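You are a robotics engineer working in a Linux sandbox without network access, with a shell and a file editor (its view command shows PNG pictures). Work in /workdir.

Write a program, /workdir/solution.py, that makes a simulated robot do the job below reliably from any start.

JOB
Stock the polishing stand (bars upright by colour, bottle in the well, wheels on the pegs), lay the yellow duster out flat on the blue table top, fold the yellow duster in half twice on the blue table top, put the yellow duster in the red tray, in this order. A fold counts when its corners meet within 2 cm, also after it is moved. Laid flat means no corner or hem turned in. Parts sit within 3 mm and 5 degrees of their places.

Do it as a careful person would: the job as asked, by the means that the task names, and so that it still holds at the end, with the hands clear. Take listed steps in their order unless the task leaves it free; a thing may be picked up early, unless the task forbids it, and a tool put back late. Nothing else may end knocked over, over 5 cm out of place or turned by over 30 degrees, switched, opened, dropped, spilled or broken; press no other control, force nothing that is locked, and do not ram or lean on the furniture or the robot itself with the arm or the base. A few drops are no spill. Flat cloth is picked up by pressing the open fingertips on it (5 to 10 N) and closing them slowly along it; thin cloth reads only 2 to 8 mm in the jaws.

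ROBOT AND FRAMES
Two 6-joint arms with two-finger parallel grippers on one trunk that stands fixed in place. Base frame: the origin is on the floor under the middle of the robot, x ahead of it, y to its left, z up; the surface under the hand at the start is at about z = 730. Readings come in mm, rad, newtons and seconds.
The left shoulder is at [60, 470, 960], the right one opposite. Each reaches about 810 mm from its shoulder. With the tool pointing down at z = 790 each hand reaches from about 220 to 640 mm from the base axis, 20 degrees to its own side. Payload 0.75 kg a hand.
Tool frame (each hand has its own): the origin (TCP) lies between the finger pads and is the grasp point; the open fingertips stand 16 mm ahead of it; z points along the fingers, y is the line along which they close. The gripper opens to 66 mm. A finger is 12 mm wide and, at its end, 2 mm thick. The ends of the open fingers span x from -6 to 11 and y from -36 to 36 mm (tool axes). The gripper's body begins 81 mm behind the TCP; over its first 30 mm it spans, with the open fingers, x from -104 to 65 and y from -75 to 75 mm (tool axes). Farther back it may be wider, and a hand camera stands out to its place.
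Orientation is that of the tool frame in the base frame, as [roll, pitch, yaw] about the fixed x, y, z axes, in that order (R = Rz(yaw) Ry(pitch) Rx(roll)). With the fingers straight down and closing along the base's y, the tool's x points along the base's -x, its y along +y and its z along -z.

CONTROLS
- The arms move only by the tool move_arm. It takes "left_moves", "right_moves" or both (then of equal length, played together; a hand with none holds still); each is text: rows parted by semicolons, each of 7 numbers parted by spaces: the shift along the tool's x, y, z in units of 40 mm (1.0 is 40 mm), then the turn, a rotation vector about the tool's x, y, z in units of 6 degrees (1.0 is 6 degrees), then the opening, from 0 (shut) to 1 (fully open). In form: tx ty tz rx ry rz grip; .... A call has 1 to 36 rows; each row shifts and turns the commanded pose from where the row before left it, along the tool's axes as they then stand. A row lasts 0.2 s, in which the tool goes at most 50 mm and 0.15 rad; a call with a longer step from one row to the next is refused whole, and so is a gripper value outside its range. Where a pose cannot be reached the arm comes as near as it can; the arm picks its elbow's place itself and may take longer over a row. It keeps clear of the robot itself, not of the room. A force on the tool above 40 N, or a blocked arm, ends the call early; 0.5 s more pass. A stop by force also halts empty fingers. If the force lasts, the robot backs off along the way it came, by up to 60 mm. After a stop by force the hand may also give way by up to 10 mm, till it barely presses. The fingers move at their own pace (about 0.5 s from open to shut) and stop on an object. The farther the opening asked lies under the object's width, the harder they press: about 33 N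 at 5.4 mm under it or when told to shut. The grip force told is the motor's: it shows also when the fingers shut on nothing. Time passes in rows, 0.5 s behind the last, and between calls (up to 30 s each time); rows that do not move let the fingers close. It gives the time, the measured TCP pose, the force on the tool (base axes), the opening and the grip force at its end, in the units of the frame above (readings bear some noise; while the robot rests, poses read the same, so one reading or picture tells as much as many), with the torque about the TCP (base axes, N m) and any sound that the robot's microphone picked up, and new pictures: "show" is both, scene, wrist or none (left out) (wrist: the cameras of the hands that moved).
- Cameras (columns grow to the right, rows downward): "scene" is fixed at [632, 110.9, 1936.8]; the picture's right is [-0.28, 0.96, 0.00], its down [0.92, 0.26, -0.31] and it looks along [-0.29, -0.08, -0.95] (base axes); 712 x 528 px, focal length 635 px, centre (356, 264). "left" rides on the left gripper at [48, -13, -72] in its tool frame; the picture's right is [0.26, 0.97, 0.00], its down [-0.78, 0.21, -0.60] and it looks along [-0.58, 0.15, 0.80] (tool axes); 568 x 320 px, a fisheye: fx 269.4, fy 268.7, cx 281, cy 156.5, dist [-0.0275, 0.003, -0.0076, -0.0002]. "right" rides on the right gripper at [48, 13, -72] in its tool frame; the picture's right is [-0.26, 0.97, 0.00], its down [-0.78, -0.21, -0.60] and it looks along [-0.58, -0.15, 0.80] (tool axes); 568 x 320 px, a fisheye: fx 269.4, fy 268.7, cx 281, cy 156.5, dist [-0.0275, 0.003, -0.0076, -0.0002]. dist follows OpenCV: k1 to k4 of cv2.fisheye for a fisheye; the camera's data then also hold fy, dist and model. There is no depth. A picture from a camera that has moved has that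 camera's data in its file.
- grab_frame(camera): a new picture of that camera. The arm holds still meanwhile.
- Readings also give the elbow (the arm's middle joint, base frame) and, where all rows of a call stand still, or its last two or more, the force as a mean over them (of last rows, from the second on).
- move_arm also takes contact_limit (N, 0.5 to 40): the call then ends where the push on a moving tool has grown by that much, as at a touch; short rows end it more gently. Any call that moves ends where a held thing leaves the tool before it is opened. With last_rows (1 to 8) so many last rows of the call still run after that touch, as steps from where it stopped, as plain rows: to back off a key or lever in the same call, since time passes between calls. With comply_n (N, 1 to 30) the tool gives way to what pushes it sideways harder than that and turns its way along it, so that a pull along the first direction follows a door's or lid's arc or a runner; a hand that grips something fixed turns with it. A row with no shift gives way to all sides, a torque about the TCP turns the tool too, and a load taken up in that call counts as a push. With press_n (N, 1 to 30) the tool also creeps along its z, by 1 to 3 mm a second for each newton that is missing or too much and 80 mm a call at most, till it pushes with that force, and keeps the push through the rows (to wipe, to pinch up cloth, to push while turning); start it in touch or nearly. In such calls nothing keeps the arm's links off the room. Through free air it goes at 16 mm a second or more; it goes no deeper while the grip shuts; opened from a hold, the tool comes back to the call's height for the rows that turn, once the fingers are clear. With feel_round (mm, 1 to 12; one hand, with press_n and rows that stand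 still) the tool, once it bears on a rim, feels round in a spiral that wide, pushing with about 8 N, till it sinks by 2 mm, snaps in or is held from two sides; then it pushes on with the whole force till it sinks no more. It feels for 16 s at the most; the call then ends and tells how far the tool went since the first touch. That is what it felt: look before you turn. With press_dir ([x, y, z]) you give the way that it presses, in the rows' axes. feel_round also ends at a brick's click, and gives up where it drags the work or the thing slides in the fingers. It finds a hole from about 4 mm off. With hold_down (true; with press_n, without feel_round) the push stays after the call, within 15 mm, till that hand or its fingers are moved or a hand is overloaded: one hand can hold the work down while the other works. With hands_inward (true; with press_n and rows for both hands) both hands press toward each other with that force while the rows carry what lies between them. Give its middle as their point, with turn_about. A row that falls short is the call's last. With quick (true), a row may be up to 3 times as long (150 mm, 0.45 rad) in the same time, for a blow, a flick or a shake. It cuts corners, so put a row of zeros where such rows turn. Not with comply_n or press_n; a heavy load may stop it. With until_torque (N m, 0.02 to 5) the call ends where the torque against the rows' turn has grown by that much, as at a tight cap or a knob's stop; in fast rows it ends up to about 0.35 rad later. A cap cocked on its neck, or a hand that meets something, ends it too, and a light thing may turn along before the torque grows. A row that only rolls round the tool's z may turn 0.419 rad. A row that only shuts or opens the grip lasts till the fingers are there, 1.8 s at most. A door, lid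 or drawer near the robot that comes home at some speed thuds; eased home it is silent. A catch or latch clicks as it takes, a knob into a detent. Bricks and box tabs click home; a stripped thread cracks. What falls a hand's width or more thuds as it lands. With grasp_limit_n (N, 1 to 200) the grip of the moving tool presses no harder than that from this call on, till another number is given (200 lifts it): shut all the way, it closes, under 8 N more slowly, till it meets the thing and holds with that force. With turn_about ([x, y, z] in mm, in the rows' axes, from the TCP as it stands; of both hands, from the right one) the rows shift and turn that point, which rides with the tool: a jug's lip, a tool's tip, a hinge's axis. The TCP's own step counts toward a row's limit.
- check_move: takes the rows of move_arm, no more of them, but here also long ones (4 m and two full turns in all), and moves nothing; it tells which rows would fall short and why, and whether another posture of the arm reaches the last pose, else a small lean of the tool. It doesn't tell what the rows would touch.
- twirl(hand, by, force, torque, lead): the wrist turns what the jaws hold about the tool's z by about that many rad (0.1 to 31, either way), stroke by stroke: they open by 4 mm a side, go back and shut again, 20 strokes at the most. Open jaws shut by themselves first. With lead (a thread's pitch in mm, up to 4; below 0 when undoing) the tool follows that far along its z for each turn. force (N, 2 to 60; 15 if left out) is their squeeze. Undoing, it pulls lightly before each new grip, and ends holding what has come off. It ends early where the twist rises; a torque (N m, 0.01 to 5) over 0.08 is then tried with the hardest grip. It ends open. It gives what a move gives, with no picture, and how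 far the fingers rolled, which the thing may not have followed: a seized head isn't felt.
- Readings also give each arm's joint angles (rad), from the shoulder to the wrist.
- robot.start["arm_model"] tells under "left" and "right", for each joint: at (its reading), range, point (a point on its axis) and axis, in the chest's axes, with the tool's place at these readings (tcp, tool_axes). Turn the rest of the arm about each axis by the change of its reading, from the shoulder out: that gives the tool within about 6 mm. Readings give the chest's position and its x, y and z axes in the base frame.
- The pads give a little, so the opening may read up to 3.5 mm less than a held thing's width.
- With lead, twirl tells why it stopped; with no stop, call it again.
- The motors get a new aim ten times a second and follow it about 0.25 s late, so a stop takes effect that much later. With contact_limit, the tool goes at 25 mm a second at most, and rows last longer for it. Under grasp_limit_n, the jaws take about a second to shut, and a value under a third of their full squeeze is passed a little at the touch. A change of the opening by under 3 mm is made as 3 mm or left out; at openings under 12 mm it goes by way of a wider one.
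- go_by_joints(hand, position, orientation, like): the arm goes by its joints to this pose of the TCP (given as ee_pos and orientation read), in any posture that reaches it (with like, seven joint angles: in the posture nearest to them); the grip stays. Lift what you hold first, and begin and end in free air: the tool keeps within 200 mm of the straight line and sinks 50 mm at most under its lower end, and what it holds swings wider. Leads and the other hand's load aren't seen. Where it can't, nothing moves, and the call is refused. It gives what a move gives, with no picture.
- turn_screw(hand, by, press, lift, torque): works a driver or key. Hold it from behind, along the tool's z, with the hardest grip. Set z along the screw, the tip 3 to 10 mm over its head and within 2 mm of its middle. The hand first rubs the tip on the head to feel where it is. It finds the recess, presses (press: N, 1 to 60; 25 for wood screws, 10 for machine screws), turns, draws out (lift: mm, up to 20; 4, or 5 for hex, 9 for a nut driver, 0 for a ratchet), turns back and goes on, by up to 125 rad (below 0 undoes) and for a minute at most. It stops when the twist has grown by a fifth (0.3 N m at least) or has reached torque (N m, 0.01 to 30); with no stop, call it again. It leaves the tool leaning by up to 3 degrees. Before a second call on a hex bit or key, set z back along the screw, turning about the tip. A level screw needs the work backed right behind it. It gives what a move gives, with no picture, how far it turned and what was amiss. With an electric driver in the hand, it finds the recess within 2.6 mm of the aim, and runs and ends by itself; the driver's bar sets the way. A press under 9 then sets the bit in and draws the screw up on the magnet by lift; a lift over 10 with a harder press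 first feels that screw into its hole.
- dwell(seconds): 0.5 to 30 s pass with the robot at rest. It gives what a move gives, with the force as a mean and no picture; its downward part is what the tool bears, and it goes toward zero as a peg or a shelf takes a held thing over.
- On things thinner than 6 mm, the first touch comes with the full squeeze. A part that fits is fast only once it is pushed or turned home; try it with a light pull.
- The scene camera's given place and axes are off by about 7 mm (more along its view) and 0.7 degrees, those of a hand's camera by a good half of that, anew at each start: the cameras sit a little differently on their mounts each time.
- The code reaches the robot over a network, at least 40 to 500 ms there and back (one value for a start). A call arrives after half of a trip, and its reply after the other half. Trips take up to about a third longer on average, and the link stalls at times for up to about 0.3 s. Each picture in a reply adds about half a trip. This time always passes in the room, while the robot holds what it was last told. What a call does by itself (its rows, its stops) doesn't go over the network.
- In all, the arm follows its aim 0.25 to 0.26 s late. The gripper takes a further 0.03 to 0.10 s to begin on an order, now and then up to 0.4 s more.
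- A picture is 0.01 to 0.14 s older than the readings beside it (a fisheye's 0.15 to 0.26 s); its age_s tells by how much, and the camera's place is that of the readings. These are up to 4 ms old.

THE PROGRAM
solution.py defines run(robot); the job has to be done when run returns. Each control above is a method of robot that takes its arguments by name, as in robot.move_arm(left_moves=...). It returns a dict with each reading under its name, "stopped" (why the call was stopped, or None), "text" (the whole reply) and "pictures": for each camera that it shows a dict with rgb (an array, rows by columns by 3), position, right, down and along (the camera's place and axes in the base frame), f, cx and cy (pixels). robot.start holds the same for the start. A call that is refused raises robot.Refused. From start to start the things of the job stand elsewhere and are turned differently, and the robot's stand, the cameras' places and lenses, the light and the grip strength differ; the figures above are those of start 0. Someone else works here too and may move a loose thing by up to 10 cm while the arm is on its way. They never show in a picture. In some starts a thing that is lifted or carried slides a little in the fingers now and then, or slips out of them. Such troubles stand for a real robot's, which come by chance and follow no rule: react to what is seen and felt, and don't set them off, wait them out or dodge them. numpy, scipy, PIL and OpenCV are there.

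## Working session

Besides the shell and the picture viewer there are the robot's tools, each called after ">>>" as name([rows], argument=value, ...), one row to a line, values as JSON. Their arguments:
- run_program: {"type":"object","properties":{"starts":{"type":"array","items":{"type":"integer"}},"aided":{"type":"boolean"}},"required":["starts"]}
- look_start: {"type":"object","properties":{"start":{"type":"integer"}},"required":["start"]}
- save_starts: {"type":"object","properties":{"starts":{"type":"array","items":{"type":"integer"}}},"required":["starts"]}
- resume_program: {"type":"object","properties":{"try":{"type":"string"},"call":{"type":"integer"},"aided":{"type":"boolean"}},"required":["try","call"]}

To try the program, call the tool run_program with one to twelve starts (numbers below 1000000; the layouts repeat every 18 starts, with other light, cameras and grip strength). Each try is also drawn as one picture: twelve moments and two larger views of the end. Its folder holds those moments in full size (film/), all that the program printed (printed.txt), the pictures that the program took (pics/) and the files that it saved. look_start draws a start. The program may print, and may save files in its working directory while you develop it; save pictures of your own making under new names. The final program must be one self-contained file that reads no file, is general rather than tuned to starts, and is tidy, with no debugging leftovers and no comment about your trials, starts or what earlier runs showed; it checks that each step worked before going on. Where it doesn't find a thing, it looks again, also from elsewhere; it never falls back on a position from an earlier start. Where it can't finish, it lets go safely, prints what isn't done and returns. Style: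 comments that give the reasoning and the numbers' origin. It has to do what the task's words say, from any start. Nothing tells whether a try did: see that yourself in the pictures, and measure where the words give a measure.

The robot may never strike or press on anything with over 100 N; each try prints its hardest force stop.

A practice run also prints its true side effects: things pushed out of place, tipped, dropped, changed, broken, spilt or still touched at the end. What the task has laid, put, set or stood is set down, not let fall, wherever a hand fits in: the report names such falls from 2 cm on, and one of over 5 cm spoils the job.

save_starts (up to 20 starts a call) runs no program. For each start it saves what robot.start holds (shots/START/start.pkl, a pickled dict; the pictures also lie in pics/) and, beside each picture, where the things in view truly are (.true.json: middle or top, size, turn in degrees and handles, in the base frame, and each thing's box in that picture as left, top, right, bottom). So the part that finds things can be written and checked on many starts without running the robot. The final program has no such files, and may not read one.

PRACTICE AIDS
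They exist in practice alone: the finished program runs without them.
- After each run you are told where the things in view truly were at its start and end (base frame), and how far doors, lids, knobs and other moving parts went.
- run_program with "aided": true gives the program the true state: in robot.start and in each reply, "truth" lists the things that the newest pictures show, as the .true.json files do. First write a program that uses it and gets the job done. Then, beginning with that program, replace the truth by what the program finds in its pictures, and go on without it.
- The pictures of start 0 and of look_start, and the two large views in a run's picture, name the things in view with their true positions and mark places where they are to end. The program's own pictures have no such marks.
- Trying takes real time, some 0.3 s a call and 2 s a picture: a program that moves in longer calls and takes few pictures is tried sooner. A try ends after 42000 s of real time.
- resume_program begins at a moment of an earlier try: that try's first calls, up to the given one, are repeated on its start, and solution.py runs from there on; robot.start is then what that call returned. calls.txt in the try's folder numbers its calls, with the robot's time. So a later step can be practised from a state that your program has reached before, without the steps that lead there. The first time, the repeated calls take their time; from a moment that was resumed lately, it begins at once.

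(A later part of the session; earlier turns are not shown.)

```bash
cd /workdir && ls && wc -l src/*.py && cat b.sh
```

```text
__pycache__
b.sh
build.py
dev
kin0.py
mont.py
pics
runs
shots
solution.py
src
src_old1
src_old2
src_old3
src_old4
src_old5
start0
v
zoom.py
   102 src/00_head.py
   218 src/10_arm.py
   220 src/20_vision.py
   301 src/30_world.py
   216 src/40_parts.py
    78 src/45_room.py
   320 src/50_stock.py
   188 src/55_cloth.py
   248 src/60_hands.py
   290 src/70_duster.py
    65 src/80_fold.py
  2246 total
#!/bin/sh
cat dev/exp.py dev/$1.py > /tmp/main.py && python3 build.py /tmp/main.py
```

```bash
cd /workdir && cat src/70_duster.py
```

```text
# ---------------------------------------------------------------- spreading the duster
#
# The duster keeps a crease wherever it is bent back sharply. So a corner that may be turned in is never
# pinched, and the piece in the jaws, which can't turn over, always goes in front when the duster is laid.

X, Y = np.eye(2)
# A hem is pinched with one finger on the bare table, so that no strip is left over that could turn under.
HEM_DEPTH, HEM_END = SPAN / 2 - 3.5, 15.0
HANG = SIDE - 14                        # of the duster below two such pinches
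TIP_DEPTH, TIP_SPAN = 70.0, 50.0        # a tip that may be anything is pinched this far in
TRAIL = SIDE * 2 ** 0.5 - TIP_DEPTH     # what hangs below such a pinch
ANY_TURN = range(-90, 90, 18)
LONG_GRIP = 185.0
TOE = 15 * DEG                          # bows the hanging duster so that its lower corners point away from the robot


class Spreader(Pincher):
    true_hem = X                        # the direction from the hem that the last lay left free, into the duster

    @property
    def lane(self):
        """From where to where along y the table is free between stand and tray."""
        return self.stand(box_points(*STAND_BOX))[:, 1].max(), self.tray(TRAY)[:, 1].min()

    @property
    def bed(self):
        """The middle of the duster's place: in that lane, as near as platform and table allow."""
        near = max(PLATFORM_X + 84, self.table.p[0] - TABLE_HALF[0] + 20)
        # The right arm runs out of reach when the table stands far to the left, so keep to the stand's side.
        return np.array([near + SIDE / 2, min(self.lane[0] + SIDE / 2 + 34, np.mean(self.lane))])

    @property
    def farthest(self):
        """How far ahead the fingertips may go, for the rails on the wall."""
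        return self.table.p[0] + TABLE_HALF[0] - 46

    def duster(self, height=2.0):
        """The duster's outline in a new picture from above."""
        for _ in range(3):
            view = self.look()
            cloth = cloth_in(view, height)
            if cloth:
                self.find_tray(view)
                return cloth
        raise Lost

    def within_reach(self, middle, apart, toe=0.0):
        """Whether both hands, side by side, can hold the duster so far apart about this point."""
        columns, body = self.obstacles(), hand_points(8)
        return all(any(arm.room(pose) > 0.08 and columns.clearance(pose(body)) > 10 and pose(HAND_BODY)[:, 2].min() > TABLE_Z + 15
                       for pose in reaching(arm, middle + side * apart / 2 * np.r_[Y, 0], -side * np.pi / 2,
                                            least_lean(apart), self.rolls[arm.name] - side * toe))
                   for arm, side in zip(self.arms, (1, -1)))

    def hem_grip(self, cloth, hem, exact, deeper=0.0, away=False):
        """Both hands' poses as far apart on a hem as they can get, or None. With the hands side by side the
        hem faces the robot, or else `away` from it. An `exact` grip has both corners with the ridges along the hem."""
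        stations = [HEM_END, hem.length - HEM_END]
        if not exact:
            stations += [station for trim in (20, 45, 70) for station in (HEM_END + trim, hem.length - HEM_END - trim)
                         if hem.length - trim > LONG_GRIP + 2 * HEM_END]
        options, grips = {}, []
        for arm, station in itertools.product(self.arms, stations):
            at_corner = station < 30 or hem.whole and station > hem.length - 30
            spot = cloth.nearest(hem.start + station * hem.way) + (HEM_DEPTH + deeper) * hem.inward
            turns = (-10, 0, 10) if exact else (-10, 0, 10, 80, 90, 100) if at_corner else (-20, -10, 0, 10, 20, 70, 90, 110)
            options[arm, station] = self.pinch_options(arm, spot, hem.way, turns, SPAN)
        for left, right in itertools.permutations(stations, 2):
            if (abs(left - right) > min(LONG_GRIP, hem.length - 2 * HEM_END - 1)
                    and (cross(hem.inward, hem.way) * (left - right) < 0) == away):
                pair = self.best_pair(options[self.left, left], options[self.right, right])
                if pair:
                    grips.append((pair[0] - abs(left - right) / 20, *pair[1:]))
        return min(grips, key=lambda grip: grip[0])[1:] if grips else None

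    def take_hem(self, hem, grip):
        """Pinch a hem. Returns how far apart to hold the hands, the y for their middle that keeps the duster
        in its lane, and how long it hangs."""
        note("HEM", hem.start, hem.end, hem.chance, hem.doubt)
        apart = self.pinch_both(*grip) - 5
        spare = max(0.0, SIDE - 2 * HEM_END - apart)        # of the held hem, beyond the second hand
        corner_right = norm(tips(self.right)[:2] - hem.start) < hem.length / 2
        self.true_hem = X if spare > 0.8 * SIDE or hem.whole else Y if corner_right else -Y
        return apart, self.bed[1] - spare * (0.45 if corner_right else 0.0), np.hypot(HANG, 0.7 * spare)

    def fling(self, points, apart, toe=0.0):
        """Lift what both hands hold to the first of the points, take it through the others and let go."""
        here, start = (tips(self.left) + tips(self.right))[:2] / 2, points[0]
        via = at((2 * here + start[:2]) / 3, 0.5 * (start[2] - TABLE_Z))
        self.carry_both([via, start - 45 * UP, start], apart, toe=toe, fling=points[1:])
        cloth_truth(self, "laid")
        self.let_go(*self.arms)

    def lay_back(self, hem, grip):
        """Take the duster by a hem that faces the robot, and lay it on its place from the far edge to the near one."""
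        apart, y, length = self.take_hem(hem, grip)
        end, toe = np.array([self.bed[0] - SIDE / 2 + 18, y]), TOE * (apart > LONG_GRIP)
        run = min(265.0, self.farthest - 70 - end[0])
        while run > 200 and not self.within_reach(at(end + run * X, length + 40), apart, toe):
            run -= 5
        note("run", run, apart)
        self.fling(flinging(end, X, run - 230, run, length), apart, toe)

    def lay_forward(self, hem, grip, away):
        """Take the duster by a hem and lay it so that the opposite hem lies before the robot.

        If the held hem faces the robot, this turns the duster over, and that hem is laid back on top of it.
        """
        apart, y, length = self.take_hem(hem, grip)
        end = np.array([self.bed[0] + SIDE / 2, y])
        start = max(0.0, end[0] - self.farthest + 30)
        while start < 80 and not self.within_reach(at(end - start * X, length + 40), apart):
            start += 5
        points = flinging(end, -X, start, 205, length)
        limit = end[0] - (0 if away else 95)
        while len(points) > 5 and not (points[-1][0] <= limit and self.within_reach(points[-1], apart)
                                       and self.within_reach(at(points[-1], 14), apart) | (not away)):
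            points.pop()
        x, height = points[-1][0], points[-1][2] - TABLE_Z
        rest = [(x, 14)] if away else [(x, 0.7 * height), (x - 20, 0.4 * height), (x - 55, 26), (x - 80, 13)]
        note("run", start, apart, x, height)
        if height > 14:
            points += list(paced([points[-1], *(at((x, y), height) for x, height in rest)], 24))[1:]
        self.true_hem = X
        self.fling(points, apart)

    def facing(self, cloth, hem):
        """The turn, and the place for the duster's middle, that bring a hem before both hands; or None."""
        angle = -angle_of(hem.inward)
        outline, ends = ((points - cloth.middle) @ rot_z(angle)[:2, :2].T for points in (cloth.outline, np.array([hem.start, hem.end])))
        near = self.bed[0] - SIDE / 2 + 8 if hem.length > LONG_GRIP else PLATFORM_X + 135     # close hands lean apart
        goal = np.array([min(near - ends[0, 0], self.farthest + 10 - outline[:, 0].max()), self.lane[0] + 28 - outline[:, 1].min()])
        reach = norm(goal + ends - self.right.shoulder[:2]).min()
        fits = goal[1] + outline[:, 1].max() < self.lane[1] + 10 and reach < 665 and abs(angle) < 75 * DEG    # more crumples it
        return (angle, goal) if fits and (abs(angle) > 10 * DEG or norm(goal - cloth.middle) > 12) else None

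    def slide(self, cloth, angle, goal):
        """Press both open fingertips on the duster's middle, and turn and shift it on the table."""
        arm, parts = self.left, eased(max(abs(angle) / 0.1, norm(goal - cloth.middle) / 8))
        heading = bearing(arm, (goal + cloth.middle) / 2) - angle / 2
        for lean in np.arange(0, 37, 9) * DEG:
            path = [tips_at(at(cloth.middle + part * (goal - cloth.middle), 0), heading + part * angle, lean) for part in [0, *parts]]
            if min(arm.room(pose) for pose in [hovering(path[0], 75), *path]) > 0.02:
                break
        note("SLIDE", angle / DEG, cloth.middle, goal)
        self.touch(arm, path[0], FULL_OPEN, 4)
        self.stroke(arm, [pose.raised(tips(arm)[2] - TABLE_Z) for pose in path[1:]], FULL_OPEN, 4)
        self.go(arm, hovering(arm.pose, FLIGHT), speed=15)
        self.true_hem = X

    def trail(self, cloth, variant):
        """Hang the duster from a point near one of its tips, which untangles it, and lay it out from there."""
        corners = sorted(cloth.corners(), key=lambda corner: -norm(corner.point - cloth.middle) - 60 * corner.chance)
        # It folds most easily along its threads, and those run with the hems.
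        spots = [(corner.inside(TIP_DEPTH), -corner.inward, corner.legs if corner.clean else [corner.inward, left_of(corner.inward)])
                 for corner in corners[:3]] + [(cloth.middle, X, [X, Y])]
        spots = spots[variant % len(spots):] + spots
        for arm, (spot, out, ways) in itertools.product(self.arms, spots):
            options = [option for way in ways for option in self.pinch_options(arm, spot, way, (-10, 0, 10), TIP_SPAN)]
            if options:
                break
        # The tip is to go in front, and the wrist has to be able to turn it there.
        turn = self.trail_course() - angle_of(out)
        pose = min(options, key=lambda option: option[0] + abs(wrap(heading_of(option[1]) + turn + 45 * DEG)), default=(0, None))[1]
        self.pinch(arm, pose, TIP_SPAN)
        if arm is self.left:
            self.lay_trail(-45 * DEG + np.clip(wrap(heading_of(pose) + turn + 45 * DEG), -0.8, 0.8))
        else:                           # only fetch it
            self.carry(arm, [tips(arm) + 380 * UP, at(self.bed - (60, 60), 380)])

    def trail_course(self):
        return max(42 * DEG, np.arccos(min(1.0, (self.farthest - 75 - PLATFORM_X - 130) / TRAIL)))

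    def lay_trail(self, heading):
        """Lay what the left hand holds from the near right to the far left. What hangs lowest is always one of
        the duster's own corners, and that comes to lie before both hands."""
        arm, way = self.left, rot_z(self.trail_course())[:2, 0]
        end = np.array([PLATFORM_X + 130, self.bed[1] - 145]) + TRAIL * way
        start, *points = flinging(end, -way, TRAIL - 240, TRAIL - 10, TRAIL + 15)
        self.carry(arm, [at(tips(arm), max(200, tips(arm)[2] - TABLE_Z)), start - 40 * UP, start], heading, fling=points)
        self.let_go(arm)
        self.true_hem = X

    def iron(self, cloth, corners):
        """Open corners that are turned onto the duster: one fingertip pins it, the other strokes outward."""
        middle = cloth.quad().mean(0)
        for corner in corners:
            out, short = unit(corner - middle), norm(cloth.nearest(corner) - corner)
            out = unit(np.sign(out @ rot_z(angle_of(cloth.frame()[1]))[:2, :2]) @ rot_z(angle_of(cloth.frame()[1]))[:2, :2].T)
            pin = corner - (2 * short + 17) * out           # the corner's tip lies twice as far in as its fold
            options = [(*option, arm) for arm in self.arms
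                       for option in self.pinch_options(arm, pin + 25 * out, left_of(out), (-30, -15, 0, 15, 30), 64)]
            note("IRON", corner, short, len(options))
            if options:
                _, pose, arm = min(options, key=lambda option: option[0])
                way = pose.R[:, 1] * np.sign(pose.R[:2, 1] @ out)
                R = rot(2.5 * DEG * np.cross(way, UP)) @ pose.R      # so that the pinning finger bears the load
                self.touch(arm, Pose(at(pin + 10 * out, 0) - 10 * way - R @ PINCH, R), 14, 5)
                widths = np.arange(19, 65, 5.0)
                self.stroke(arm, [arm.pose.moved(way * (width - 14) / 2) for width in widths], widths, 5)
                self.go(arm, hovering(arm.pose, FLIGHT), speed=15)
                self.park(arm)

    def put_down(self, arm):
        """Lay what one hand holds on the duster's place, clear of stand and tray, and let go."""
        end = self.bed - (SIDE / 2 - 30, 95)
        try:
            if holding(arm) and tips(arm)[2] > TABLE_Z + 60:
                if arm is self.left:
                    return self.lay_trail(None)
                self.carry(arm, [at(end + step * X, height) for step, height in ((190, 300), (120, 220), (20, 60), (0, 12))],
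                           heading_of(arm.pose))
        except Lost:
            pass
        self.let_go(arm)

    def release(self):
        """Put down whatever the hands hold, and take them out of the picture. The left has more reach and goes last."""
        if holding(self.left) and self.right.width < 16:
            self.let_go(self.right)
            self.park(self.right)
        for arm in sorted(self.arms, key=holding):
            if arm.width < 16:
                self.put_down(arm)
            self.park(arm)

    def next_move(self, cloth, done):
        """A letter for the move that the duster needs next, and that move. `done` has the letters so far:
        Trail, Walk along a part of a hem, Lay by a whole hem, Forward, Over, Iron, Rotate, and ! where one failed."""
        failures = done[-6:].count("!")
        lays = "".join(letter for letter in done.split("T")[-1] if letter in "WLFO!")
        share, deeper = cloth.area / SIDE ** 2, 3.0 * (failures % 3)
        # A duster that lies double passes for a smaller one, and a lay by its corners only clamps the layers.
        if not done or lays.endswith("L") and share < 0.74 or len(lays) >= (4 if share < 0.6 else 12):
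            return "T", lambda: self.trail(cloth, failures)
        laid_thrice = lays.endswith("LL") and share > 0.8
        if (share > 0.85 or lays.endswith(("O", "F"))) and not done.endswith("II"):
            # Corners that were held end on top. Those that trailed end below, where ironing only sets the crease.
            corners = [corner for corner, short in zip(cloth.quad(), cloth.shortfalls()) if BLUNT <= short < 45
                       and (corner[0] < cloth.middle[0] or laid_thrice and "O" in lays)]
            if corners and not done.endswith("I") or corners and lays.endswith("O"):
                return "I", lambda: self.iron(cloth, corners)
        hems = [hem for hem in cloth.hems() if hem.chance > 0.2]
        if lays and share < 0.8:
            hems = [hem for hem in hems if hem.inward @ self.true_hem > 0.5] or hems
        for whole in (True, False):
            chosen = sorted((hem for hem in hems if hem.whole == whole), key=lambda hem: max(hem.doubt, 2.5)
                            - min(hem.length, SIDE - 10) / 12 - hem.inward @ self.true_hem - hem.chance)
            for hem in chosen:
                for away, exact in itertools.product((False, True), (True, False) if whole else (False,)):
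                    grip = self.hem_grip(cloth, hem, exact, deeper, away) if whole or not away else None
                    if grip and (away or whole and laid_thrice):
                        return "F" if away else "O", lambda: self.lay_forward(hem, grip, away)
                    if grip:
                        return "L" if whole else "W", lambda: self.lay_back(hem, grip)
                    move = self.facing(cloth, hem) if whole and not exact and hem.inward[0] > 0.8 and not done.endswith("R") else None
                    if move:
                        return "R", lambda: self.slide(cloth, *move)
        for hem in chosen if not done.endswith("RR") else ():
            move = self.facing(cloth, hem)
            if move:
                return "R", lambda: self.slide(cloth, *move)
        return "T", lambda: self.trail(cloth, failures)

    def spread(self, rounds=40):
        """Lay the duster out flat. Returns its outline.

        Trailed, it shows a corner with a stretch of its hems. Held there and at a point of one hem, it hangs
        with that corner's other hem free, and so that shows whole when it is laid. By that it is laid out.
        """
        done = ""
        for _ in range(rounds):
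            try:
                cloth = self.duster()
                cloth_truth(self, "SPREAD?")
                note("RECT", cloth.frame()[2], cloth.shortfalls(), cloth.area ** .5, [(round(float(k.doubt), 1), round(float(k.chance), 1)) for k in cloth.corners() if k.doubt < 4.5],
                     [(round(h.length), h.whole) for h in cloth.hems()])
                self.done = done
                checkpoint(self)
                if cloth.flat():
                    return cloth
                letter, move = self.next_move(cloth, done)
                done += letter
                note("DOING", done)
                move()
            except Lost:
                done += "!"
                note("LOST", done, [l.split(", in ")[1] for l in traceback.format_exc().split("\n") if ", in " in l][1:])
            self.release()
        raise Failed("the duster is not laid out flat")
```

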